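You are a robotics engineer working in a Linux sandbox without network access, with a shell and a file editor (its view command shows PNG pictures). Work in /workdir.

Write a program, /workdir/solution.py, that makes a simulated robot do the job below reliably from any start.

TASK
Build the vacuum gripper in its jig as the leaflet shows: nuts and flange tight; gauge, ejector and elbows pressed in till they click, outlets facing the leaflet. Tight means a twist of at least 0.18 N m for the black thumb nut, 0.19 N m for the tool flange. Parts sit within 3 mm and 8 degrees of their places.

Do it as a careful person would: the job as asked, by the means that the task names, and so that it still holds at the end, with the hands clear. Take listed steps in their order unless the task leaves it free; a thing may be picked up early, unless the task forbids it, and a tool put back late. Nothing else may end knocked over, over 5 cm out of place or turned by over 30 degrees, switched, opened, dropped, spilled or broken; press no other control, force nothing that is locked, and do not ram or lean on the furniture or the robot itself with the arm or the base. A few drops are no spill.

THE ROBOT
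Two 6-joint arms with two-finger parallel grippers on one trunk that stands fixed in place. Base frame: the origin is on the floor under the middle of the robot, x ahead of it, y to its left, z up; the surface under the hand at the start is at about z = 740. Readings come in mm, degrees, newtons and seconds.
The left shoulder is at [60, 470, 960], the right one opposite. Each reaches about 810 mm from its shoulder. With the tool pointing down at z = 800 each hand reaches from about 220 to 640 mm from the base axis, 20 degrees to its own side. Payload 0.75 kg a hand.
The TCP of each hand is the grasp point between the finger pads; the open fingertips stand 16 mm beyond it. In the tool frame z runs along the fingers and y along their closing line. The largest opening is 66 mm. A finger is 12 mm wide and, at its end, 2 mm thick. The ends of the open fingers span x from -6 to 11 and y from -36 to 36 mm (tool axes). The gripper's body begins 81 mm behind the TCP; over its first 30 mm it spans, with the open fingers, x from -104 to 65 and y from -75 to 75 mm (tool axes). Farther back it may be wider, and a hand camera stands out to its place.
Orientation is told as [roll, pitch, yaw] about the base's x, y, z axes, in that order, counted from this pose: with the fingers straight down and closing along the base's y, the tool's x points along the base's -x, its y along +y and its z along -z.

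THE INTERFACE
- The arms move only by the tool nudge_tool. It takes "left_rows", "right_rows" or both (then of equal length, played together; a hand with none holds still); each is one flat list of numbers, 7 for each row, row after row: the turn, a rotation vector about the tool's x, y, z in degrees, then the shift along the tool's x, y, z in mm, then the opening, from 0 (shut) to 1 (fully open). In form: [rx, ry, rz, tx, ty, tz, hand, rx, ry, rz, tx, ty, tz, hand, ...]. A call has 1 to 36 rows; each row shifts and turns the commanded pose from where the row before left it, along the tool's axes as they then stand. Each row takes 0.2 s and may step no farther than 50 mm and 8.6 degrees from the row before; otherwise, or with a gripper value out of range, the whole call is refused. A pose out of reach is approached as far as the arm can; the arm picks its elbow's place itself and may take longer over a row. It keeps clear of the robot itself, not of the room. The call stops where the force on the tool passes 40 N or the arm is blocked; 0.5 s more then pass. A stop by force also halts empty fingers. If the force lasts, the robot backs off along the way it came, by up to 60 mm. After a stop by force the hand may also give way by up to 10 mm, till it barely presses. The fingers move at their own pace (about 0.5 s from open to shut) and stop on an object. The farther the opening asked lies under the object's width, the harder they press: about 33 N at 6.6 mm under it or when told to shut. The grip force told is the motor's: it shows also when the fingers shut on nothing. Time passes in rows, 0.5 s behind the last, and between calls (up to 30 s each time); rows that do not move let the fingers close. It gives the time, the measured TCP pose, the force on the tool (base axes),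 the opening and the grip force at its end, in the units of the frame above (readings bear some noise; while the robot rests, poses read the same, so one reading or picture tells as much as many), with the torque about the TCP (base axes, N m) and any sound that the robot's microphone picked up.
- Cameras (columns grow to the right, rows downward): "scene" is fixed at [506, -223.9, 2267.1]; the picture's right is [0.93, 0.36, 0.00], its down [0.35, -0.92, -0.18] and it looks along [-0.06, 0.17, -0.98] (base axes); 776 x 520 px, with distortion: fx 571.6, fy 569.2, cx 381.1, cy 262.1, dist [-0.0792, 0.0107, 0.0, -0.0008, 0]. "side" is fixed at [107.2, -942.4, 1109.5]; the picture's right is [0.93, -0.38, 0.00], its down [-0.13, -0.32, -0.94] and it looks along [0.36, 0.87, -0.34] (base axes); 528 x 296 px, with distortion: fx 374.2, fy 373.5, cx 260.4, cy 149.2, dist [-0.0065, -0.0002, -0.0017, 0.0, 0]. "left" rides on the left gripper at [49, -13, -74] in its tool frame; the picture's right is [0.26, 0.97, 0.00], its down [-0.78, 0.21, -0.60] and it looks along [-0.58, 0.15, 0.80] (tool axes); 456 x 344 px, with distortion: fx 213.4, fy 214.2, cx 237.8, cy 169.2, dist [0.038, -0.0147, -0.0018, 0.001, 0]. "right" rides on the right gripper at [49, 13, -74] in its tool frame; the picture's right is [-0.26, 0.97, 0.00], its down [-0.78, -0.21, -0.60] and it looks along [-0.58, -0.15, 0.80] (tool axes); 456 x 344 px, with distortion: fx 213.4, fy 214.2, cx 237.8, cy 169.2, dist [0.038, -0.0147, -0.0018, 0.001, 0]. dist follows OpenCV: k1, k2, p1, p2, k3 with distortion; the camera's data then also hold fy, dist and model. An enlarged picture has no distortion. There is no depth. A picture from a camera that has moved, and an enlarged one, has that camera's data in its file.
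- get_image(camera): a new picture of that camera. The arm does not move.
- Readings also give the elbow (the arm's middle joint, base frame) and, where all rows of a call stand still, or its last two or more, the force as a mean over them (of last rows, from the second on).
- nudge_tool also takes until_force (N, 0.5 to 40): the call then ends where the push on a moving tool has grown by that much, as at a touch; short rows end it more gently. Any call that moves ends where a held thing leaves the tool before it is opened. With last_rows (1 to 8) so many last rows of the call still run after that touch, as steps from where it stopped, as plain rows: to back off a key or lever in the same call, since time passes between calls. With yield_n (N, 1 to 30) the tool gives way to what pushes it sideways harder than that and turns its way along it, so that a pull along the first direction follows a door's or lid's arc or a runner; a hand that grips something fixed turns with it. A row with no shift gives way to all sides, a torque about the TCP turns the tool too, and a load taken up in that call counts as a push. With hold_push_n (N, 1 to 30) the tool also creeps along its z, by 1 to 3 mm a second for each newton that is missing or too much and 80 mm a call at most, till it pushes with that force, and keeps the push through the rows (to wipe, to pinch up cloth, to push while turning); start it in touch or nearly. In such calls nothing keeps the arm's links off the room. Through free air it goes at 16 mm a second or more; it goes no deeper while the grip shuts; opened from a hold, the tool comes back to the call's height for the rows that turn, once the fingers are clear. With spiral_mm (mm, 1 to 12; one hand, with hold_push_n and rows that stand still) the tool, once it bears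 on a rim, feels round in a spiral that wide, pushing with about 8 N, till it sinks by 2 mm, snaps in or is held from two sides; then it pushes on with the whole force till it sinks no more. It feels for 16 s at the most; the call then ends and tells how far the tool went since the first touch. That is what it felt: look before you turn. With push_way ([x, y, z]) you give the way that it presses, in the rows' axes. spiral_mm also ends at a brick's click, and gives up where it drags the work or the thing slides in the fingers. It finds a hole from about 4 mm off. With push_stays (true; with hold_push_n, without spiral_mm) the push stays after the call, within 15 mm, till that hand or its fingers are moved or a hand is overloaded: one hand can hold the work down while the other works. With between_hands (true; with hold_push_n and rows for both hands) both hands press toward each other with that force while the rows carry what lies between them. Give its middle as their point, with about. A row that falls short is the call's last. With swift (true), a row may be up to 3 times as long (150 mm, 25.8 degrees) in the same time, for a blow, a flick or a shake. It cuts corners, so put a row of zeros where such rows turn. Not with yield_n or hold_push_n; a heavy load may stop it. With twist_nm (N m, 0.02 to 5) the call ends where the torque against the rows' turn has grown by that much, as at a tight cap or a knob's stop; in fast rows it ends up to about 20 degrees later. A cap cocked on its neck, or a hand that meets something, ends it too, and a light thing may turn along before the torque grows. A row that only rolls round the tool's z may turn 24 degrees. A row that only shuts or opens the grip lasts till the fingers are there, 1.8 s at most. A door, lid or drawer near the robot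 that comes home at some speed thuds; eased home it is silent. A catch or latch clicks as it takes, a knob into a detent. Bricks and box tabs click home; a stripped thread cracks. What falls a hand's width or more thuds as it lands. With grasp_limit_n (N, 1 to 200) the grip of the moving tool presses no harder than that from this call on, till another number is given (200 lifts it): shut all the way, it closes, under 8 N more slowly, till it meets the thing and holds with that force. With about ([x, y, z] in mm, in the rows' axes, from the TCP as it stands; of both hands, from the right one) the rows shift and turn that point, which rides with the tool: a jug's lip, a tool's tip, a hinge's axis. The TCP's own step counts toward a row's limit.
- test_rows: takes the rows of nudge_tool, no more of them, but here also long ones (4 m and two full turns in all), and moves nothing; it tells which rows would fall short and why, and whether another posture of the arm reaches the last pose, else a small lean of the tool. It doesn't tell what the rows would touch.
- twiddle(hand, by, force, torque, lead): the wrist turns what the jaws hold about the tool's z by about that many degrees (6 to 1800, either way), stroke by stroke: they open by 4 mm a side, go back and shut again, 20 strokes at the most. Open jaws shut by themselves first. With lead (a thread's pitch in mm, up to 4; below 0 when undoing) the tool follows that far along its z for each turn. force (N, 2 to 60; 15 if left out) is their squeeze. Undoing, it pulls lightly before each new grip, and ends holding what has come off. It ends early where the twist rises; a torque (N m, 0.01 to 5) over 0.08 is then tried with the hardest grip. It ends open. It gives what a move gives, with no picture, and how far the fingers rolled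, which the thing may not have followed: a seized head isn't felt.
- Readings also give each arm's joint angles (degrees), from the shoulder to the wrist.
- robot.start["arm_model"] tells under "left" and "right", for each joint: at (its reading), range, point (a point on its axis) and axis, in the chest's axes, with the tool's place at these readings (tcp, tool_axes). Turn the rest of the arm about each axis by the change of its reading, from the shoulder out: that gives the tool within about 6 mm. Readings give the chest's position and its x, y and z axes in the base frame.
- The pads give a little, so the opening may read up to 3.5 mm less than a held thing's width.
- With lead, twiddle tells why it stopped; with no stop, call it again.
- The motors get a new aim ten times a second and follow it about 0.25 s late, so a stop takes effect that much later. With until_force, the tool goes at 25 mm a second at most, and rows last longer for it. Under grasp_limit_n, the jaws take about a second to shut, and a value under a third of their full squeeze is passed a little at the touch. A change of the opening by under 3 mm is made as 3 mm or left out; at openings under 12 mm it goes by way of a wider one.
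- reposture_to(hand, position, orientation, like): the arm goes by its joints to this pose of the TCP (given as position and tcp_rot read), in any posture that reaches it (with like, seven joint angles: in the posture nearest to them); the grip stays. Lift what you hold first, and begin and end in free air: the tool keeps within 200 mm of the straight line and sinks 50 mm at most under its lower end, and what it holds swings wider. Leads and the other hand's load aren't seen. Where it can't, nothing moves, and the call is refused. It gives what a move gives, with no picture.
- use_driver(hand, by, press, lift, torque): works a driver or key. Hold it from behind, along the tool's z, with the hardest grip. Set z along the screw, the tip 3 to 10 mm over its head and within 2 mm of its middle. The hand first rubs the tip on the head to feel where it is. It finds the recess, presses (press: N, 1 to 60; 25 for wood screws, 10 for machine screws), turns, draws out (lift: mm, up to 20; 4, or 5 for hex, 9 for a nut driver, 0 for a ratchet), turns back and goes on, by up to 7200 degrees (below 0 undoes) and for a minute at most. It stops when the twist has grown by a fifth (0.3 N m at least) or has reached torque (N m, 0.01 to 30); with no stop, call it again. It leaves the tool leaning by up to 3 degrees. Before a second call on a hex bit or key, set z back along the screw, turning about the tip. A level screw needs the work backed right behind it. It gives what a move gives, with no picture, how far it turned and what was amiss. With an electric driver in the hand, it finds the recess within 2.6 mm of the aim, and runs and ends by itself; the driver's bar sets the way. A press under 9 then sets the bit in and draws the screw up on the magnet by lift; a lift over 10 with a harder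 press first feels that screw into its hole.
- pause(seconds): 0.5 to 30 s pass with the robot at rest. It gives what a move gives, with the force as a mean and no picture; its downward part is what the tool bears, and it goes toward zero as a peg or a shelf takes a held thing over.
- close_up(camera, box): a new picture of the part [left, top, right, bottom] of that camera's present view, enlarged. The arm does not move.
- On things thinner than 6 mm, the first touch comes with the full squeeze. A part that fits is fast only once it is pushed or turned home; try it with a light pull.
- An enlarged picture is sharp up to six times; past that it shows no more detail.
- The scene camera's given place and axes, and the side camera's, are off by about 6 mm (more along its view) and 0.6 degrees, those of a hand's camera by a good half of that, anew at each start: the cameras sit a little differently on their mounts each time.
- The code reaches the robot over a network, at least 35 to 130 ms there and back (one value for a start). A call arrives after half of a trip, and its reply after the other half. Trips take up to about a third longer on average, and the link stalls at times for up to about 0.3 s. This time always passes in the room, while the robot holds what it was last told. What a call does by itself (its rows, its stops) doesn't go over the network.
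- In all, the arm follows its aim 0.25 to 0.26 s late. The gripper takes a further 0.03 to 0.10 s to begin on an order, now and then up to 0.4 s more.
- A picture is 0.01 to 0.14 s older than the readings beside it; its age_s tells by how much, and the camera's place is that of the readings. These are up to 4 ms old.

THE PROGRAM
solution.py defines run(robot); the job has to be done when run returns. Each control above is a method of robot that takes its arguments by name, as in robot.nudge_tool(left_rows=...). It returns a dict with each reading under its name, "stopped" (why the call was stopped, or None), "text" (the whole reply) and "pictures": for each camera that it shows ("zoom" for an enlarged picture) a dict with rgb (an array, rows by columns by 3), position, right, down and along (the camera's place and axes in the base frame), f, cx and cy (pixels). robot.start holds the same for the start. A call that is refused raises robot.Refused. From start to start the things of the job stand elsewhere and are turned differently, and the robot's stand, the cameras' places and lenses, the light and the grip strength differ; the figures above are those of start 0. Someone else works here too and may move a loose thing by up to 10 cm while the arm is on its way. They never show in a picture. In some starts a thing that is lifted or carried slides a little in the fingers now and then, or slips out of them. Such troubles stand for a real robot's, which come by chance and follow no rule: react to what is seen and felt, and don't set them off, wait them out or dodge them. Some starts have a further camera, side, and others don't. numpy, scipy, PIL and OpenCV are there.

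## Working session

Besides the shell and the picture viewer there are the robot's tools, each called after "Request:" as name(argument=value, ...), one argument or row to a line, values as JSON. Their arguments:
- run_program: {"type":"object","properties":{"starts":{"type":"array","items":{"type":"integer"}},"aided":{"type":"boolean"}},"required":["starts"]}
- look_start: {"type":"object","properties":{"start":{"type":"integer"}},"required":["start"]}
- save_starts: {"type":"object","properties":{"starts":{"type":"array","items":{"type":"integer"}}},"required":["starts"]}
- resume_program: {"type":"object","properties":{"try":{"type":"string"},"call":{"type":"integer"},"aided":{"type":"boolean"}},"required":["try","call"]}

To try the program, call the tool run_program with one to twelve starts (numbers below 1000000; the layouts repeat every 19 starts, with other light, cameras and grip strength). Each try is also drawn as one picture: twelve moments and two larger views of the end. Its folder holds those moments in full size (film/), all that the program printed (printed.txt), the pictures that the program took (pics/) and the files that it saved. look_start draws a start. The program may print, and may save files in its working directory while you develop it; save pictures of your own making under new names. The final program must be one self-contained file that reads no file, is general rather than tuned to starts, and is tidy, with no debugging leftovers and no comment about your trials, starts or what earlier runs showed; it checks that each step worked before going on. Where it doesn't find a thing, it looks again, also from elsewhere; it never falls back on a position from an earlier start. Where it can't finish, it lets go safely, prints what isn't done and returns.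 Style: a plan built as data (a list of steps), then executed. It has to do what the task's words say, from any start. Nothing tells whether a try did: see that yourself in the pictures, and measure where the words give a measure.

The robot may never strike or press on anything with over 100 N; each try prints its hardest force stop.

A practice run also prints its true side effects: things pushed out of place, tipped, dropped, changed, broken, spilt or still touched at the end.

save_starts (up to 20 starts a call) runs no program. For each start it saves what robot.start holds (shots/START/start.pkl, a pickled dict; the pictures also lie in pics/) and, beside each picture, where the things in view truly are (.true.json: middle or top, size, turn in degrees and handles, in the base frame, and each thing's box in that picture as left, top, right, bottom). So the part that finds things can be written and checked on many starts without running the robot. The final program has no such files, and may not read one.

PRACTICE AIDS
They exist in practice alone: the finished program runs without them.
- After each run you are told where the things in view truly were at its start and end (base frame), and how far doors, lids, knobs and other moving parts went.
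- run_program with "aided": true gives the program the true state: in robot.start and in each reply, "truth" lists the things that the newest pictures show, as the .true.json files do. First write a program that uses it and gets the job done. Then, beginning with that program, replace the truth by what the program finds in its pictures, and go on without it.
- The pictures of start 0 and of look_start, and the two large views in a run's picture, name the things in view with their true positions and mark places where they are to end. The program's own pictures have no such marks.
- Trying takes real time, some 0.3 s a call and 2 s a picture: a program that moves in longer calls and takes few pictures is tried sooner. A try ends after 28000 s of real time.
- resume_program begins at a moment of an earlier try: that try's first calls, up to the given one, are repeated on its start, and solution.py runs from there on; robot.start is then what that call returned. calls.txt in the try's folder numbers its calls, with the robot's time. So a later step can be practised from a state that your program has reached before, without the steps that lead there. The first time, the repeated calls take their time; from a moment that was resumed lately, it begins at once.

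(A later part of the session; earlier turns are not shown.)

Request:
run_program(
  starts=[133,136,138,140,191,208,201,203,196,218,224,220],
)

```text
start 133: the program ran to its end; ended at 2405 s after 1859 calls; force stops 0; side effects: none; picture: runs/040_start133/film.png
truly, at the start (base frame, mm): suction plunger middle [691.0, 283.0, 788.0], turned -151.0 degrees; blue spring middle [530.0, 293.0, 756.0], turned -170.0 degrees; suction plunger middle [437.0, 322.0, 788.0], turned 93.0 degrees; blue spring middle [430.0, 544.0, 756.0], turned 105.0 degrees; suction plunger middle [317.0, 191.0, 788.0], turned 164.0 degrees; blue spring middle [313.0, 358.0, 756.0], turned 104.0 degrees; suction plunger middle [258.0, 477.0, 788.0], turned -143.0 degrees; blue spring middle [539.0, 497.0, 756.0], turned -169.0 degrees; vacuum bar middle [542.0, 51.0, 750.0], turned -87.0 degrees; black thumb nut middle [603.0, -385.0, 747.0], turned -18.0 degrees; black thumb nut middle [546.0, -384.0, 747.0], turned -170.0 degrees; black thumb nut middle [238.0, -98.0, 747.0], turned -14.0 degrees; black thumb nut middle [329.0, -146.0, 747.0], turned 163.0 degrees; tool flange middle [323.0, 95.0, 766.0], turned 61.0 degrees; vacuum gauge middle [261.0, -397.0, 763.0], turned 18.0 degrees; vacuum ejector middle [485.0, -184.0, 750.0], turned -41.0 degrees
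truly, at the end (base frame, mm): suction plunger middle [419.0, 185.0, 796.0], turned -91.0 degrees; blue spring middle [419.0, 96.0, 792.0], turned -52.0 degrees; suction plunger middle [420.0, 4.0, 803.0], turned -10.0 degrees; suction plunger middle [419.0, 95.0, 796.0], turned 0.0 degrees; blue spring middle [419.0, 185.0, 792.0], turned 161.0 degrees; suction plunger middle [420.0, -86.0, 797.0], turned 0.0 degrees; blue spring middle [419.0, -86.0, 792.0], turned 56.0 degrees; vacuum bar middle [420.0, 50.0, 823.0], turned -90.0 degrees; black thumb nut middle [567.0, -86.0, 747.0], turned -22.0 degrees; black thumb nut middle [419.0, 6.0, 841.0], turned 94.0 degrees; black thumb nut middle [419.0, 96.0, 838.0], turned -52.0 degrees; black thumb nut middle [329.0, -146.0, 747.0], turned 163.0 degrees; tool flange middle [323.0, 95.0, 766.0], turned 61.0 degrees; vacuum gauge middle [261.0, -397.0, 763.0], turned 18.0 degrees; vacuum ejector middle [485.0, -184.0, 750.0], turned -41.0 degrees; hose elbow middle [268.0, 6.0, 748.0], turned -15.0 degrees
place the plunger at -45 mm: dropped
place the spring at +45 mm: dropped
place the nut at +45 mm: dropped
place the nut at +45 mm: the nut does not sit in its place
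place the nut at +45 mm: the nut does not go in
place the nut at +45 mm: the nut does not sit in its place
place the nut at +45 mm: the nut does not sit in its place
place the nut at +45 mm: the nut does not sit in its place
tighten the nut at +45 mm: the fingers do not hold what they are to turn
tighten the nut at +45 mm: the fingers do not hold what they are to turn
tighten the nut at +45 mm: the fingers do not hold what they are to turn
tighten the nut at +45 mm: the fingers do not hold what they are to turn
tighten the nut at +45 mm: the fingers do not hold what they are to turn
tighten the nut at +45 mm: the fingers do not hold what they are to turn
tighten the nut at +45 mm: the fingers do not hold what they are to turn
tighten the nut at +45 mm: the fingers do not hold what they are to turn
Not done: tighten the nut at +45 mm; place the nut at -135 mm; tighten the nut at -135 mm; place the nut at +135 mm; tighten the nut at +135 mm; place the flange at +0 mm; tighten the flange at +0 mm; place the gauge at +90 mm; press the gauge at +90 mm; place the ejector at -90 mm; press the ejector at -90 mm; place the elbow at +177 mm; press the elbow at +177 mm; place the elbow at -177 mm; press the elbow at -177 mm

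start 136: the program ran to its end; ended at 2940 s after 1847 calls; force stops 0; side effects: none; picture: runs/040_start136/film.png
truly, at the start (base frame, mm): suction plunger middle [562.0, 332.0, 788.0], turned 174.0 degrees; blue spring middle [383.0, 433.0, 756.0], turned 44.0 degrees; suction plunger middle [285.0, 565.0, 788.0], turned 13.0 degrees; blue spring middle [417.0, 577.0, 756.0], turned -33.0 degrees; suction plunger middle [528.0, 496.0, 788.0], turned 158.0 degrees; blue spring middle [335.0, 292.0, 756.0], turned 54.0 degrees; suction plunger middle [296.0, 458.0, 788.0], turned 65.0 degrees; blue spring middle [320.0, 381.0, 756.0], turned 45.0 degrees; vacuum bar middle [574.0, 96.0, 750.0], turned -82.0 degrees; black thumb nut middle [534.0, -424.0, 747.0], turned -126.0 degrees; black thumb nut middle [313.0, 185.0, 747.0], turned 84.0 degrees; black thumb nut middle [245.0, -321.0, 747.0], turned 151.0 degrees; black thumb nut middle [425.0, -439.0, 747.0], turned 61.0 degrees; tool flange middle [279.0, -162.0, 766.0], turned 110.0 degrees; vacuum gauge middle [288.0, -234.0, 763.0], turned 91.0 degrees; vacuum ejector middle [283.0, -40.0, 750.0], turned 107.0 degrees
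truly, at the end (base frame, mm): suction plunger middle [421.0, 236.0, 796.0], turned -92.0 degrees; blue spring middle [421.0, 236.0, 792.0], turned 125.0 degrees; suction plunger middle [420.0, 145.0, 796.0], turned -92.0 degrees; blue spring middle [421.0, 144.0, 792.0], turned -16.0 degrees; suction plunger middle [420.0, 55.0, 796.0], turned -92.0 degrees; blue spring middle [419.0, 55.0, 792.0], turned 162.0 degrees; suction plunger middle [419.0, -36.0, 796.0], turned 178.0 degrees; blue spring middle [419.0, -37.0, 792.0], turned -138.0 degrees; vacuum bar middle [420.0, 100.0, 818.0], turned -91.0 degrees; black thumb nut middle [420.0, 145.0, 835.0], turned 162.0 degrees; black thumb nut middle [420.0, 55.0, 835.0], turned -83.0 degrees; black thumb nut middle [421.0, 236.0, 835.0], turned 165.0 degrees; black thumb nut middle [419.0, -36.0, 835.0], turned -2.0 degrees; tool flange middle [420.0, 100.0, 842.0], turned -117.0 degrees; vacuum gauge middle [421.0, 190.0, 839.0], turned 140.0 degrees; vacuum ejector middle [430.0, 9.0, 836.0], turned -90.0 degrees
place the plunger at +45 mm: dropped
place the plunger at +135 mm: dropped
place the nut at -45 mm: dropped
place the gauge at +90 mm: dropped
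place the elbow at +177 mm: dropped
The vacuum gripper is built.

start 138: the program ran to its end; ended at 1751 s after 1227 calls; force stops 0; side effects: none; picture: runs/040_start138/film.png
truly, at the start (base frame, mm): suction plunger middle [283.0, 239.0, 788.0], turned -52.0 degrees; blue spring middle [289.0, 323.0, 756.0], turned 27.0 degrees; suction plunger middle [383.0, 595.0, 788.0], turned 169.0 degrees; blue spring middle [359.0, 417.0, 756.0], turned 148.0 degrees; suction plunger middle [260.0, 464.0, 788.0], turned -9.0 degrees; blue spring middle [363.0, 473.0, 756.0], turned -12.0 degrees; suction plunger middle [548.0, 344.0, 788.0], turned -101.0 degrees; blue spring middle [243.0, 625.0, 756.0], turned -121.0 degrees; vacuum bar middle [440.0, 157.0, 750.0], turned 93.0 degrees; black thumb nut middle [209.0, -87.0, 747.0], turned -36.0 degrees; black thumb nut middle [539.0, -218.0, 747.0], turned -17.0 degrees; black thumb nut middle [272.0, -176.0, 747.0], turned 167.0 degrees; black thumb nut middle [203.0, -254.0, 747.0], turned -51.0 degrees; tool flange middle [225.0, 137.0, 766.0], turned 38.0 degrees; vacuum gauge middle [315.0, -77.0, 763.0], turned -79.0 degrees; vacuum ejector middle [232.0, 18.0, 750.0], turned 23.0 degrees
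truly, at the end (base frame, mm): suction plunger middle [370.0, 15.0, 796.0], turned -180.0 degrees; blue spring middle [370.0, 286.0, 792.0], turned 113.0 degrees; suction plunger middle [370.0, 195.0, 797.0], turned 89.0 degrees; blue spring middle [369.0, 195.0, 792.0], turned 80.0 degrees; suction plunger middle [371.0, 286.0, 796.0], turned 90.0 degrees; blue spring middle [370.0, 104.0, 792.0], turned -59.0 degrees; suction plunger middle [370.0, 104.0, 797.0], turned -91.0 degrees; blue spring middle [371.0, 14.0, 792.0], turned -3.0 degrees; vacuum bar middle [370.0, 150.0, 818.0], turned -90.0 degrees; black thumb nut middle [370.0, 104.0, 835.0], turned 34.0 degrees; black thumb nut middle [370.0, 15.0, 835.0], turned 0.0 degrees; black thumb nut middle [370.0, 195.0, 835.0], turned 149.0 degrees; black thumb nut middle [203.0, -254.0, 747.0], turned -51.0 degrees; tool flange middle [225.0, 137.0, 766.0], turned 38.0 degrees; vacuum gauge middle [315.0, -77.0, 763.0], turned -79.0 degrees; vacuum ejector middle [539.0, 217.0, 750.0], turned 161.0 degrees
place the spring at -45 mm: dropped
place the spring at -135 mm: dropped
place the nut at -135 mm: dropped
place the nut at -135 mm: the nut does not sit in its place
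place the nut at -135 mm: the nut does not sit in its place
place the nut at -135 mm: the nut does not sit in its place
place the nut at -135 mm: the nut does not sit in its place
place the nut at -135 mm: the nut does not sit in its place
place the nut at -135 mm: the nut does not sit in its place
place the nut at -135 mm: the nut does not sit in its place
Not done: place the nut at -135 mm; tighten the nut at -135 mm; place the nut at +135 mm; tighten the nut at +135 mm; place the flange at +0 mm; tighten the flange at +0 mm; place the gauge at +90 mm; press the gauge at +90 mm; place the ejector at -90 mm; press the ejector at -90 mm; place the elbow at +177 mm; press the elbow at +177 mm; place the elbow at -177 mm; press the elbow at -177 mm

start 140: the program ran to its end; ended at 2253 s after 1359 calls; force stops 0; side effects: none; picture: runs/040_start140/film.png
truly, at the start (base frame, mm): suction plunger middle [550.0, 300.0, 788.0], turned 47.0 degrees; blue spring middle [536.0, 568.0, 756.0], turned -165.0 degrees; suction plunger middle [461.0, 492.0, 788.0], turned 77.0 degrees; blue spring middle [265.0, 203.0, 756.0], turned -1.0 degrees; suction plunger middle [311.0, 404.0, 788.0], turned -102.0 degrees; blue spring middle [399.0, 320.0, 756.0], turned 12.0 degrees; suction plunger middle [460.0, 412.0, 788.0], turned 79.0 degrees; blue spring middle [641.0, 405.0, 756.0], turned 176.0 degrees; vacuum bar middle [578.0, 46.0, 750.0], turned -92.0 degrees; black thumb nut middle [326.0, 91.0, 747.0], turned -21.0 degrees; black thumb nut middle [246.0, -53.0, 747.0], turned 55.0 degrees; black thumb nut middle [316.0, -421.0, 747.0], turned 53.0 degrees; black thumb nut middle [658.0, -232.0, 747.0], turned 92.0 degrees; tool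 flange middle [411.0, -436.0, 766.0], turned -84.0 degrees; vacuum gauge middle [252.0, -321.0, 763.0], turned 42.0 degrees; vacuum ejector middle [634.0, -344.0, 750.0], turned -139.0 degrees
truly, at the end (base frame, mm): suction plunger middle [504.0, 98.0, 767.0], turned 94.0 degrees; blue spring middle [504.0, 7.0, 766.0], turned -81.0 degrees; suction plunger middle [509.0, 7.0, 765.0], turned -78.0 degrees; blue spring middle [499.0, 97.0, 768.0], turned -89.0 degrees; suction plunger middle [512.0, -84.0, 764.0], turned 93.0 degrees; blue spring middle [508.0, -84.0, 764.0], turned 54.0 degrees; suction plunger middle [495.0, 185.0, 765.0], turned 125.0 degrees; blue spring middle [492.0, 185.0, 765.0], turned -72.0 degrees; vacuum bar middle [527.0, 53.0, 762.0], turned -87.0 degrees; black thumb nut middle [369.0, 51.0, 754.0], turned -98.0 degrees; black thumb nut middle [546.0, 9.0, 757.0], turned 101.0 degrees; black thumb nut middle [553.0, -81.0, 760.0], turned 109.0 degrees; black thumb nut middle [541.0, 100.0, 759.0], turned 94.0 degrees; tool flange middle [411.0, -436.0, 766.0], turned -84.0 degrees; vacuum gauge middle [252.0, -321.0, 763.0], turned 42.0 degrees; vacuum ejector middle [634.0, -344.0, 750.0], turned -139.0 degrees
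place the spring at +45 mm: dropped
place the spring at +135 mm: dropped
place the nut at -45 mm: dropped
place the nut at +45 mm: the nut is not where it was
tighten the nut at -135 mm: the fingers do not hold what they are to turn
tighten the nut at -135 mm: the fingers do not hold what they are to turn
tighten the nut at -135 mm: the work does not stand in the jig
tighten the nut at -135 mm: the fingers do not hold what they are to turn
tighten the nut at -135 mm: the fingers do not hold what they are to turn
tighten the nut at -135 mm: the work does not stand in the jig
tighten the nut at -135 mm: the fingers do not hold what they are to turn
tighten the nut at -135 mm: the work does not stand in the jig
Not done: tighten the nut at -135 mm; place the nut at +135 mm; tighten the nut at +135 mm; place the flange at +0 mm; tighten the flange at +0 mm; place the gauge at +90 mm; press the gauge at +90 mm; place the ejector at -90 mm; press the ejector at -90 mm; place the elbow at +177 mm; press the elbow at +177 mm; place the elbow at -177 mm; press the elbow at -177 mm

start 191: the program ran to its end; ended at 2898 s after 2764 calls; force stops 0; side effects: none; picture: runs/040_start191/film.png
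truly, at the start (base frame, mm): suction plunger middle [309.0, -67.0, 788.0], turned 126.0 degrees; blue spring middle [290.0, 303.0, 756.0], turned -87.0 degrees; suction plunger middle [317.0, 450.0, 788.0], turned -147.0 degrees; blue spring middle [596.0, -137.0, 756.0], turned 36.0 degrees; suction plunger middle [558.0, 338.0, 788.0], turned -78.0 degrees; blue spring middle [291.0, 371.0, 756.0], turned -128.0 degrees; suction plunger middle [339.0, 108.0, 788.0], turned 83.0 degrees; blue spring middle [471.0, 44.0, 756.0], turned -178.0 degrees; vacuum bar middle [526.0, 7.0, 750.0], turned -89.0 degrees; black thumb nut middle [284.0, -260.0, 747.0], turned -87.0 degrees; black thumb nut middle [541.0, -236.0, 747.0], turned -98.0 degrees; black thumb nut middle [489.0, -565.0, 747.0], turned 73.0 degrees; black thumb nut middle [252.0, -350.0, 747.0], turned -85.0 degrees; tool flange middle [248.0, -158.0, 766.0], turned 74.0 degrees; vacuum gauge middle [338.0, -587.0, 763.0], turned 130.0 degrees; vacuum ejector middle [334.0, -326.0, 750.0], turned -54.0 degrees
truly, at the end (base frame, mm): suction plunger middle [420.0, -95.0, 797.0], turned -91.0 degrees; blue spring middle [421.0, -5.0, 792.0], turned 53.0 degrees; suction plunger middle [421.0, 85.0, 796.0], turned -90.0 degrees; blue spring middle [420.0, -95.0, 792.0], turned -76.0 degrees; suction plunger middle [421.0, -5.0, 796.0], turned -90.0 degrees; blue spring middle [421.0, -187.0, 792.0], turned -159.0 degrees; suction plunger middle [420.0, -186.0, 796.0], turned 0.0 degrees; blue spring middle [421.0, 85.0, 792.0], turned -38.0 degrees; vacuum bar middle [420.0, -50.0, 818.0], turned -90.0 degrees; black thumb nut middle [278.0, -244.0, 754.0], turned -131.0 degrees; black thumb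 nut middle [420.0, -95.0, 835.0], turned -174.0 degrees; black thumb nut middle [421.0, -5.0, 835.0], turned -14.0 degrees; black thumb nut middle [295.0, -46.0, 747.0], turned -44.0 degrees; tool flange middle [248.0, -158.0, 766.0], turned 74.0 degrees; vacuum gauge middle [338.0, -587.0, 763.0], turned 130.0 degrees; vacuum ejector middle [334.0, -326.0, 750.0], turned -54.0 degrees
place the spring at -45 mm: the spring is not where it was
place the nut at -45 mm: dropped
place the nut at +45 mm: dropped
place the nut at +45 mm: the nut does not sit in its place
place the nut at +45 mm: the nut does not go in
place the nut at +45 mm: the nut does not go in
place the nut at +45 mm: the nut does not go in
place the nut at +45 mm: the nut does not sit in its place
place the nut at +45 mm: the nut does not go in
place the nut at +45 mm: the nut does not sit in its place
Not done: place the nut at +45 mm; tighten the nut at +45 mm; place the nut at -135 mm; tighten the nut at -135 mm; place the nut at +135 mm; tighten the nut at +135 mm; place the flange at +0 mm; tighten the flange at +0 mm; place the gauge at +90 mm; press the gauge at +90 mm; place the ejector at -90 mm; press the ejector at -90 mm; place the elbow at +177 mm; press the elbow at +177 mm; place the elbow at -177 mm; press the elbow at -177 mm

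start 208: the program ran to its end; ended at 3368 s after 2025 calls; force stops 0; side effects: none; picture: runs/040_start208/film.png
truly, at the start (base frame, mm): suction plunger middle [290.0, 47.0, 788.0], turned -87.0 degrees; blue spring middle [600.0, -27.0, 756.0], turned -90.0 degrees; suction plunger middle [335.0, 178.0, 788.0], turned 148.0 degrees; blue spring middle [244.0, 144.0, 756.0], turned 158.0 degrees; suction plunger middle [590.0, 416.0, 788.0], turned -134.0 degrees; blue spring middle [476.0, 95.0, 756.0], turned 99.0 degrees; suction plunger middle [447.0, 346.0, 788.0], turned -32.0 degrees; blue spring middle [467.0, 162.0, 756.0], turned 14.0 degrees; vacuum bar middle [546.0, -1.0, 750.0], turned -88.0 degrees; black thumb nut middle [247.0, -494.0, 747.0], turned 158.0 degrees; black thumb nut middle [629.0, -499.0, 747.0], turned 64.0 degrees; black thumb nut middle [302.0, -427.0, 747.0], turned -168.0 degrees; black thumb nut middle [251.0, -331.0, 747.0], turned -149.0 degrees; tool flange middle [294.0, -42.0, 766.0], turned 163.0 degrees; vacuum gauge middle [544.0, -462.0, 763.0], turned -1.0 degrees; vacuum ejector middle [325.0, -230.0, 750.0], turned -115.0 degrees
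truly, at the end (base frame, mm): suction plunger middle [420.0, -95.0, 796.0], turned -91.0 degrees; blue spring middle [421.0, -186.0, 792.0], turned -143.0 degrees; suction plunger middle [419.0, 86.0, 796.0], turned -91.0 degrees; blue spring middle [420.0, -95.0, 792.0], turned 38.0 degrees; suction plunger middle [421.0, -186.0, 796.0], turned 179.0 degrees; blue spring middle [420.0, 86.0, 792.0], turned -95.0 degrees; suction plunger middle [420.0, -5.0, 796.0], turned -1.0 degrees; blue spring middle [420.0, -5.0, 792.0], turned 140.0 degrees; vacuum bar middle [420.0, -50.0, 818.0], turned -90.0 degrees; black thumb nut middle [419.0, 86.0, 835.0], turned 34.0 degrees; black thumb nut middle [420.0, -95.0, 835.0], turned 139.0 degrees; black thumb nut middle [420.0, -5.0, 835.0], turned 101.0 degrees; black thumb nut middle [421.0, -186.0, 835.0], turned -59.0 degrees; tool flange middle [420.0, -50.0, 842.0], turned -129.0 degrees; vacuum gauge middle [420.0, 40.0, 839.0], turned 162.0 degrees; vacuum ejector middle [432.0, -141.0, 836.0], turned -90.0 degrees
place the plunger at -135 mm: dropped
place the bar at +0 mm: dropped
place the flange at +0 mm: dropped
place the gauge at +90 mm: dropped
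place the ejector at -90 mm: dropped
place the elbow at -177 mm: dropped
The vacuum gripper is built.

start 201: the program ran to its end; ended at 2140 s after 1293 calls; force stops 0; side effects: hose elbow on the floor; picture: runs/040_start201/film.png
truly, at the start (base frame, mm): suction plunger middle [658.0, 160.0, 788.0], turned 61.0 degrees; blue spring middle [590.0, 97.0, 756.0], turned 68.0 degrees; suction plunger middle [465.0, 256.0, 788.0], turned 56.0 degrees; blue spring middle [385.0, 5.0, 756.0], turned -139.0 degrees; suction plunger middle [649.0, 291.0, 788.0], turned -86.0 degrees; blue spring middle [673.0, 456.0, 756.0], turned -5.0 degrees; suction plunger middle [510.0, 427.0, 788.0], turned 1.0 degrees; blue spring middle [382.0, 79.0, 756.0], turned -17.0 degrees; vacuum bar middle [646.0, -139.0, 750.0], turned 93.0 degrees; black thumb nut middle [294.0, 6.0, 747.0], turned -78.0 degrees; black thumb nut middle [339.0, -519.0, 747.0], turned 9.0 degrees; black thumb nut middle [367.0, -214.0, 747.0], turned -92.0 degrees; black thumb nut middle [311.0, -135.0, 747.0], turned 61.0 degrees; tool flange middle [547.0, -102.0, 766.0], turned 61.0 degrees; vacuum gauge middle [320.0, -291.0, 760.0], turned -94.0 degrees; vacuum ejector middle [565.0, -521.0, 750.0], turned -4.0 degrees
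truly, at the end (base frame, mm): suction plunger middle [407.0, 134.0, 767.0], turned 92.0 degrees; blue spring middle [398.0, 133.0, 765.0], turned 91.0 degrees; suction plunger middle [398.0, -49.0, 765.0], turned -174.0 degrees; blue spring middle [402.0, -49.0, 767.0], turned -92.0 degrees; suction plunger middle [402.0, -138.0, 765.0], turned -87.0 degrees; blue spring middle [407.0, -138.0, 765.0], turned -146.0 degrees; suction plunger middle [394.0, 41.0, 764.0], turned 89.0 degrees; blue spring middle [398.0, 41.0, 764.0], turned -74.0 degrees; vacuum bar middle [374.0, -4.0, 761.0], turned -87.0 degrees; black thumb nut middle [355.0, 40.0, 757.0], turned 149.0 degrees; black thumb nut middle [339.0, -519.0, 747.0], turned 9.0 degrees; black thumb nut middle [367.0, -214.0, 747.0], turned -92.0 degrees; black thumb nut middle [360.0, -51.0, 758.0], turned -90.0 degrees; tool flange middle [547.0, -102.0, 766.0], turned 61.0 degrees; vacuum gauge middle [320.0, -291.0, 760.0], turned -94.0 degrees; vacuum ejector middle [565.0, -521.0, 750.0], turned -4.0 degrees
tighten the nut at +45 mm: the fingers do not hold what they are to turn
tighten the nut at +45 mm: the fingers do not hold what they are to turn
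tighten the nut at +45 mm: the work does not stand in the jig
tighten the nut at +45 mm: the fingers do not hold what they are to turn
tighten the nut at +45 mm: the fingers do not hold what they are to turn
tighten the nut at +45 mm: the fingers do not hold what they are to turn
tighten the nut at +45 mm: the fingers do not hold what they are to turn
tighten the nut at +45 mm: the work does not stand in the jig
Not done: tighten the nut at +45 mm; place the nut at -135 mm; tighten the nut at -135 mm; place the nut at +135 mm; tighten the nut at +135 mm; place the flange at +0 mm; tighten the flange at +0 mm; place the gauge at +90 mm; press the gauge at +90 mm; place the ejector at -90 mm; press the ejector at -90 mm; place the elbow at +177 mm; press the elbow at +177 mm; place the elbow at -177 mm; press the elbow at -177 mm

start 203: the program ran to its end; ended at 3865 s after 2505 calls; force stops 1, the hardest at 40 N; side effects: none; picture: runs/040_start203/film.png
truly, at the start (base frame, mm): suction plunger middle [399.0, 33.0, 788.0], turned 58.0 degrees; blue spring middle [338.0, 51.0, 756.0], turned 0.0 degrees; suction plunger middle [417.0, 193.0, 788.0], turned 180.0 degrees; blue spring middle [488.0, 352.0, 756.0], turned -52.0 degrees; suction plunger middle [621.0, 373.0, 788.0], turned 89.0 degrees; blue spring middle [684.0, 349.0, 756.0], turned -40.0 degrees; suction plunger middle [378.0, 452.0, 788.0], turned -97.0 degrees; blue spring middle [510.0, 428.0, 756.0], turned 150.0 degrees; vacuum bar middle [629.0, 95.0, 750.0], turned -92.0 degrees; black thumb nut middle [394.0, -71.0, 747.0], turned -33.0 degrees; black thumb nut middle [484.0, -539.0, 747.0], turned -13.0 degrees; black thumb nut middle [348.0, -184.0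, 747.0], turned -110.0 degrees; black thumb nut middle [398.0, -302.0, 747.0], turned -30.0 degrees; tool flange middle [690.0, -401.0, 766.0], turned -137.0 degrees; vacuum gauge middle [420.0, -192.0, 763.0], turned -29.0 degrees; vacuum ejector middle [685.0, -337.0, 750.0], turned 126.0 degrees
truly, at the end (base frame, mm): suction plunger middle [520.0, -45.0, 796.0], turned 89.0 degrees; blue spring middle [520.0, -45.0, 792.0], turned -36.0 degrees; suction plunger middle [520.0, -136.0, 796.0], turned 179.0 degrees; blue spring middle [521.0, 45.0, 792.0], turned -20.0 degrees; suction plunger middle [520.0, 45.0, 796.0], turned 89.0 degrees; blue spring middle [520.0, 135.0, 792.0], turned 36.0 degrees; suction plunger middle [519.0, 136.0, 796.0], turned 179.0 degrees; blue spring middle [519.0, -136.0, 792.0], turned -176.0 degrees; vacuum bar middle [520.0, 0.0, 818.0], turned -90.0 degrees; black thumb nut middle [520.0, 45.0, 835.0], turned -41.0 degrees; black thumb nut middle [520.0, -45.0, 835.0], turned -77.0 degrees; black thumb nut middle [519.0, 136.0, 835.0], turned -156.0 degrees; black thumb nut middle [520.0, -136.0, 835.0], turned -152.0 degrees; tool flange middle [520.0, 0.0, 842.0], turned -20.0 degrees; vacuum gauge middle [520.0, 90.0, 839.0], turned -89.0 degrees; vacuum ejector middle [531.0, -91.0, 836.0], turned -90.0 degrees
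The vacuum gripper is built.

start 196: the program ran to its end; ended at 3492 s after 2060 calls; force stops 2, the hardest at 40 N; side effects: none; picture: runs/040_start196/film.png
truly, at the start (base frame, mm): suction plunger middle [516.0, 259.0, 788.0], turned -84.0 degrees; blue spring middle [699.0, 416.0, 756.0], turned -132.0 degrees; suction plunger middle [367.0, 87.0, 788.0], turned 24.0 degrees; blue spring middle [580.0, 370.0, 756.0], turned 107.0 degrees; suction plunger middle [395.0, -5.0, 788.0], turned -37.0 degrees; blue spring middle [406.0, 266.0, 756.0], turned 84.0 degrees; suction plunger middle [479.0, 402.0, 788.0], turned 49.0 degrees; blue spring middle [496.0, 332.0, 756.0], turned 102.0 degrees; vacuum bar middle [586.0, 55.0, 750.0], turned -90.0 degrees; black thumb nut middle [288.0, -310.0, 747.0], turned 111.0 degrees; black thumb nut middle [693.0, -379.0, 747.0], turned -130.0 degrees; black thumb nut middle [379.0, -387.0, 747.0], turned -90.0 degrees; black thumb nut middle [389.0, -484.0, 747.0], turned 42.0 degrees; tool flange middle [480.0, -503.0, 766.0], turned 159.0 degrees; vacuum gauge middle [719.0, -457.0, 763.0], turned 3.0 degrees; vacuum ejector middle [336.0, -215.0, 750.0], turned 132.0 degrees
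truly, at the end (base frame, mm): suction plunger middle [470.0, 136.0, 796.0], turned -1.0 degrees; blue spring middle [470.0, 136.0, 792.0], turned -99.0 degrees; suction plunger middle [470.0, -136.0, 796.0], turned 89.0 degrees; blue spring middle [470.0, -45.0, 792.0], turned 124.0 degrees; suction plunger middle [470.0, -45.0, 796.0], turned 0.0 degrees; blue spring middle [471.0, -136.0, 792.0], turned 17.0 degrees; suction plunger middle [470.0, 45.0, 796.0], turned -1.0 degrees; blue spring middle [471.0, 45.0, 792.0], turned 179.0 degrees; vacuum bar middle [470.0, 0.0, 818.0], turned -90.0 degrees; black thumb nut middle [470.0, 45.0, 835.0], turned 49.0 degrees; black thumb nut middle [470.0, 136.0, 835.0], turned -130.0 degrees; black thumb nut middle [470.0, -136.0, 835.0], turned -5.0 degrees; black thumb nut middle [470.0, -45.0, 835.0], turned 159.0 degrees; tool flange middle [470.0, 0.0, 842.0], turned -90.0 degrees; vacuum gauge middle [470.0, 91.0, 839.0], turned 33.0 degrees; vacuum ejector middle [481.0, -90.0, 836.0], turned -91.0 degrees
place the spring at +45 mm: the spring is not where it was
place the bar at +0 mm: the hand met something
place the bar at +0 mm: the hand met something
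The vacuum gripper is built.

start 218: the program ran to its end; ended at 2995 s after 1969 calls; force stops 0; side effects: none; picture: runs/040_start218/film.png
truly, at the start (base frame, mm): suction plunger middle [367.0, 126.0, 788.0], turned -69.0 degrees; blue spring middle [587.0, 322.0, 756.0], turned -46.0 degrees; suction plunger middle [422.0, 446.0, 788.0], turned 121.0 degrees; blue spring middle [652.0, 119.0, 756.0], turned 81.0 degrees; suction plunger middle [403.0, 293.0, 788.0], turned -71.0 degrees; blue spring middle [564.0, 257.0, 756.0], turned -109.0 degrees; suction plunger middle [575.0, 385.0, 788.0], turned 117.0 degrees; blue spring middle [523.0, 554.0, 756.0], turned -21.0 degrees; vacuum bar middle [567.0, 25.0, 750.0], turned -95.0 degrees; black thumb nut middle [342.0, -207.0, 747.0], turned 89.0 degrees; black thumb nut middle [353.0, 14.0, 747.0], turned 144.0 degrees; black thumb nut middle [378.0, -260.0, 747.0], turned -10.0 degrees; black thumb nut middle [720.0, -289.0, 747.0], turned -34.0 degrees; tool flange middle [668.0, -111.0, 766.0], turned -138.0 degrees; vacuum gauge middle [379.0, -66.0, 763.0], turned 155.0 degrees; vacuum ejector middle [305.0, -406.0, 750.0], turned -153.0 degrees
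truly, at the end (base frame, mm): suction plunger middle [470.0, 95.0, 796.0], turned 89.0 degrees; blue spring middle [470.0, 95.0, 792.0], turned 91.0 degrees; suction plunger middle [470.0, 186.0, 796.0], turned 89.0 degrees; blue spring middle [470.0, 186.0, 792.0], turned 171.0 degrees; suction plunger middle [470.0, -86.0, 796.0], turned 179.0 degrees; blue spring middle [470.0, -85.0, 792.0], turned -65.0 degrees; suction plunger middle [471.0, 5.0, 796.0], turned -1.0 degrees; blue spring middle [471.0, 4.0, 792.0], turned -171.0 degrees; vacuum bar middle [470.0, 50.0, 818.0], turned -90.0 degrees; black thumb nut middle [470.0, 95.0, 835.0], turned 29.0 degrees; black thumb nut middle [471.0, 5.0, 835.0], turned 22.0 degrees; black thumb nut middle [470.0, -86.0, 835.0], turned 32.0 degrees; black thumb nut middle [470.0, 186.0, 835.0], turned -80.0 degrees; tool flange middle [470.0, 50.0, 842.0], turned -164.0 degrees; vacuum gauge middle [470.0, 141.0, 839.0], turned -114.0 degrees; vacuum ejector middle [481.0, -41.0, 836.0], turned -91.0 degrees
place the nut at -135 mm: the nut is not where it was
The vacuum gripper is built.

start 224: the program ran to its end; ended at 3059 s after 1851 calls; force stops 0; side effects: none; picture: runs/040_start224/film.png
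truly, at the start (base frame, mm): suction plunger middle [325.0, 408.0, 788.0], turned -158.0 degrees; blue spring middle [639.0, 340.0, 756.0], turned 172.0 degrees; suction plunger middle [450.0, 628.0, 788.0], turned 84.0 degrees; blue spring middle [566.0, 283.0, 756.0], turned -89.0 degrees; suction plunger middle [315.0, 94.0, 788.0], turned 54.0 degrees; blue spring middle [551.0, 501.0, 756.0], turned -117.0 degrees; suction plunger middle [583.0, 411.0, 788.0], turned 61.0 degrees; blue spring middle [567.0, 333.0, 756.0], turned 33.0 degrees; vacuum bar middle [628.0, 96.0, 750.0], turned -86.0 degrees; black thumb nut middle [650.0, -171.0, 747.0], turned 39.0 degrees; black thumb nut middle [321.0, -402.0, 747.0], turned -144.0 degrees; black thumb nut middle [365.0, -32.0, 747.0], turned 136.0 degrees; black thumb nut middle [360.0, -272.0, 747.0], turned 159.0 degrees; tool flange middle [659.0, -283.0, 766.0], turned 15.0 degrees; vacuum gauge middle [351.0, -99.0, 763.0], turned -138.0 degrees; vacuum ejector middle [308.0, -182.0, 750.0], turned -95.0 degrees
truly, at the end (base frame, mm): suction plunger middle [469.0, 55.0, 796.0], turned -92.0 degrees; blue spring middle [469.0, -36.0, 792.0], turned -131.0 degrees; suction plunger middle [470.0, 145.0, 796.0], turned -2.0 degrees; blue spring middle [471.0, 235.0, 792.0], turned -129.0 degrees; suction plunger middle [469.0, -36.0, 796.0], turned -2.0 degrees; blue spring middle [468.0, 55.0, 792.0], turned -66.0 degrees; suction plunger middle [471.0, 236.0, 796.0], turned 88.0 degrees; blue spring middle [469.0, 145.0, 792.0], turned -25.0 degrees; vacuum bar middle [470.0, 100.0, 818.0], turned -90.0 degrees; black thumb nut middle [471.0, 236.0, 835.0], turned -39.0 degrees; black thumb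 nut middle [469.0, -36.0, 835.0], turned 109.0 degrees; black thumb nut middle [469.0, 55.0, 835.0], turned 81.0 degrees; black thumb nut middle [470.0, 145.0, 835.0], turned -161.0 degrees; tool flange middle [470.0, 100.0, 842.0], turned 66.0 degrees; vacuum gauge middle [470.0, 190.0, 839.0], turned -122.0 degrees; vacuum ejector middle [481.0, 9.0, 836.0], turned -90.0 degrees
The vacuum gripper is built.

start 220: the program ran to its end; ended at 3460 s after 2138 calls; force stops 0; side effects: none; picture: runs/040_start220/film.png
truly, at the start (base frame, mm): suction plunger middle [658.0, 160.0, 788.0], turned 61.0 degrees; blue spring middle [590.0, 96.0, 756.0], turned 68.0 degrees; suction plunger middle [465.0, 256.0, 788.0], turned 56.0 degrees; blue spring middle [385.0, 5.0, 756.0], turned -139.0 degrees; suction plunger middle [649.0, 291.0, 788.0], turned -86.0 degrees; blue spring middle [673.0, 455.0, 756.0], turned -5.0 degrees; suction plunger middle [510.0, 427.0, 788.0], turned 1.0 degrees; blue spring middle [382.0, 79.0, 756.0], turned -17.0 degrees; vacuum bar middle [646.0, -140.0, 750.0], turned 93.0 degrees; black thumb nut middle [294.0, 6.0, 747.0], turned -78.0 degrees; black thumb nut middle [339.0, -520.0, 747.0], turned 9.0 degrees; black thumb nut middle [367.0, -214.0, 747.0], turned -92.0 degrees; black thumb nut middle [311.0, -135.0, 747.0], turned 61.0 degrees; tool flange middle [547.0, -102.0, 766.0], turned 61.0 degrees; vacuum gauge middle [320.0, -291.0, 760.0], turned -94.0 degrees; vacuum ejector middle [565.0, -521.0, 750.0], turned -4.0 degrees
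truly, at the end (base frame, mm): suction plunger middle [470.0, 136.0, 796.0], turned 88.0 degrees; blue spring middle [470.0, 135.0, 792.0], turned 156.0 degrees; suction plunger middle [470.0, -45.0, 796.0], turned 88.0 degrees; blue spring middle [470.0, -46.0, 792.0], turned -69.0 degrees; suction plunger middle [469.0, -136.0, 796.0], turned -92.0 degrees; blue spring middle [470.0, -136.0, 792.0], turned -14.0 degrees; suction plunger middle [470.0, 45.0, 796.0], turned -2.0 degrees; blue spring middle [470.0, 45.0, 792.0], turned -92.0 degrees; vacuum bar middle [470.0, 0.0, 818.0], turned -90.0 degrees; black thumb nut middle [470.0, 45.0, 835.0], turned 132.0 degrees; black thumb nut middle [470.0, -45.0, 835.0], turned -53.0 degrees; black thumb nut middle [470.0, 136.0, 835.0], turned -7.0 degrees; black thumb nut middle [469.0, -136.0, 835.0], turned 70.0 degrees; tool flange middle [470.0, 0.0, 842.0], turned -16.0 degrees; vacuum gauge middle [471.0, 91.0, 839.0], turned 169.0 degrees; vacuum ejector middle [481.0, -90.0, 836.0], turned -91.0 degrees
place the spring at -135 mm: the spring is not where it was
The vacuum gripper is built.
```

```bash
cd /workdir; ls; wc -l src/*.py
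```

```text
dev
mont.py
pics
runs
shots
solution.py
src
start0
    88 src/a_frames.py
   183 src/b_shapes.py
   218 src/c_vision.py
   256 src/d_survey.py
   383 src/e_arm.py
   171 src/f_planner.py
   205 src/g_cell.py
    81 src/h_routes.py
   386 src/i_builder.py
    29 src/j_run.py
  2000 total
```

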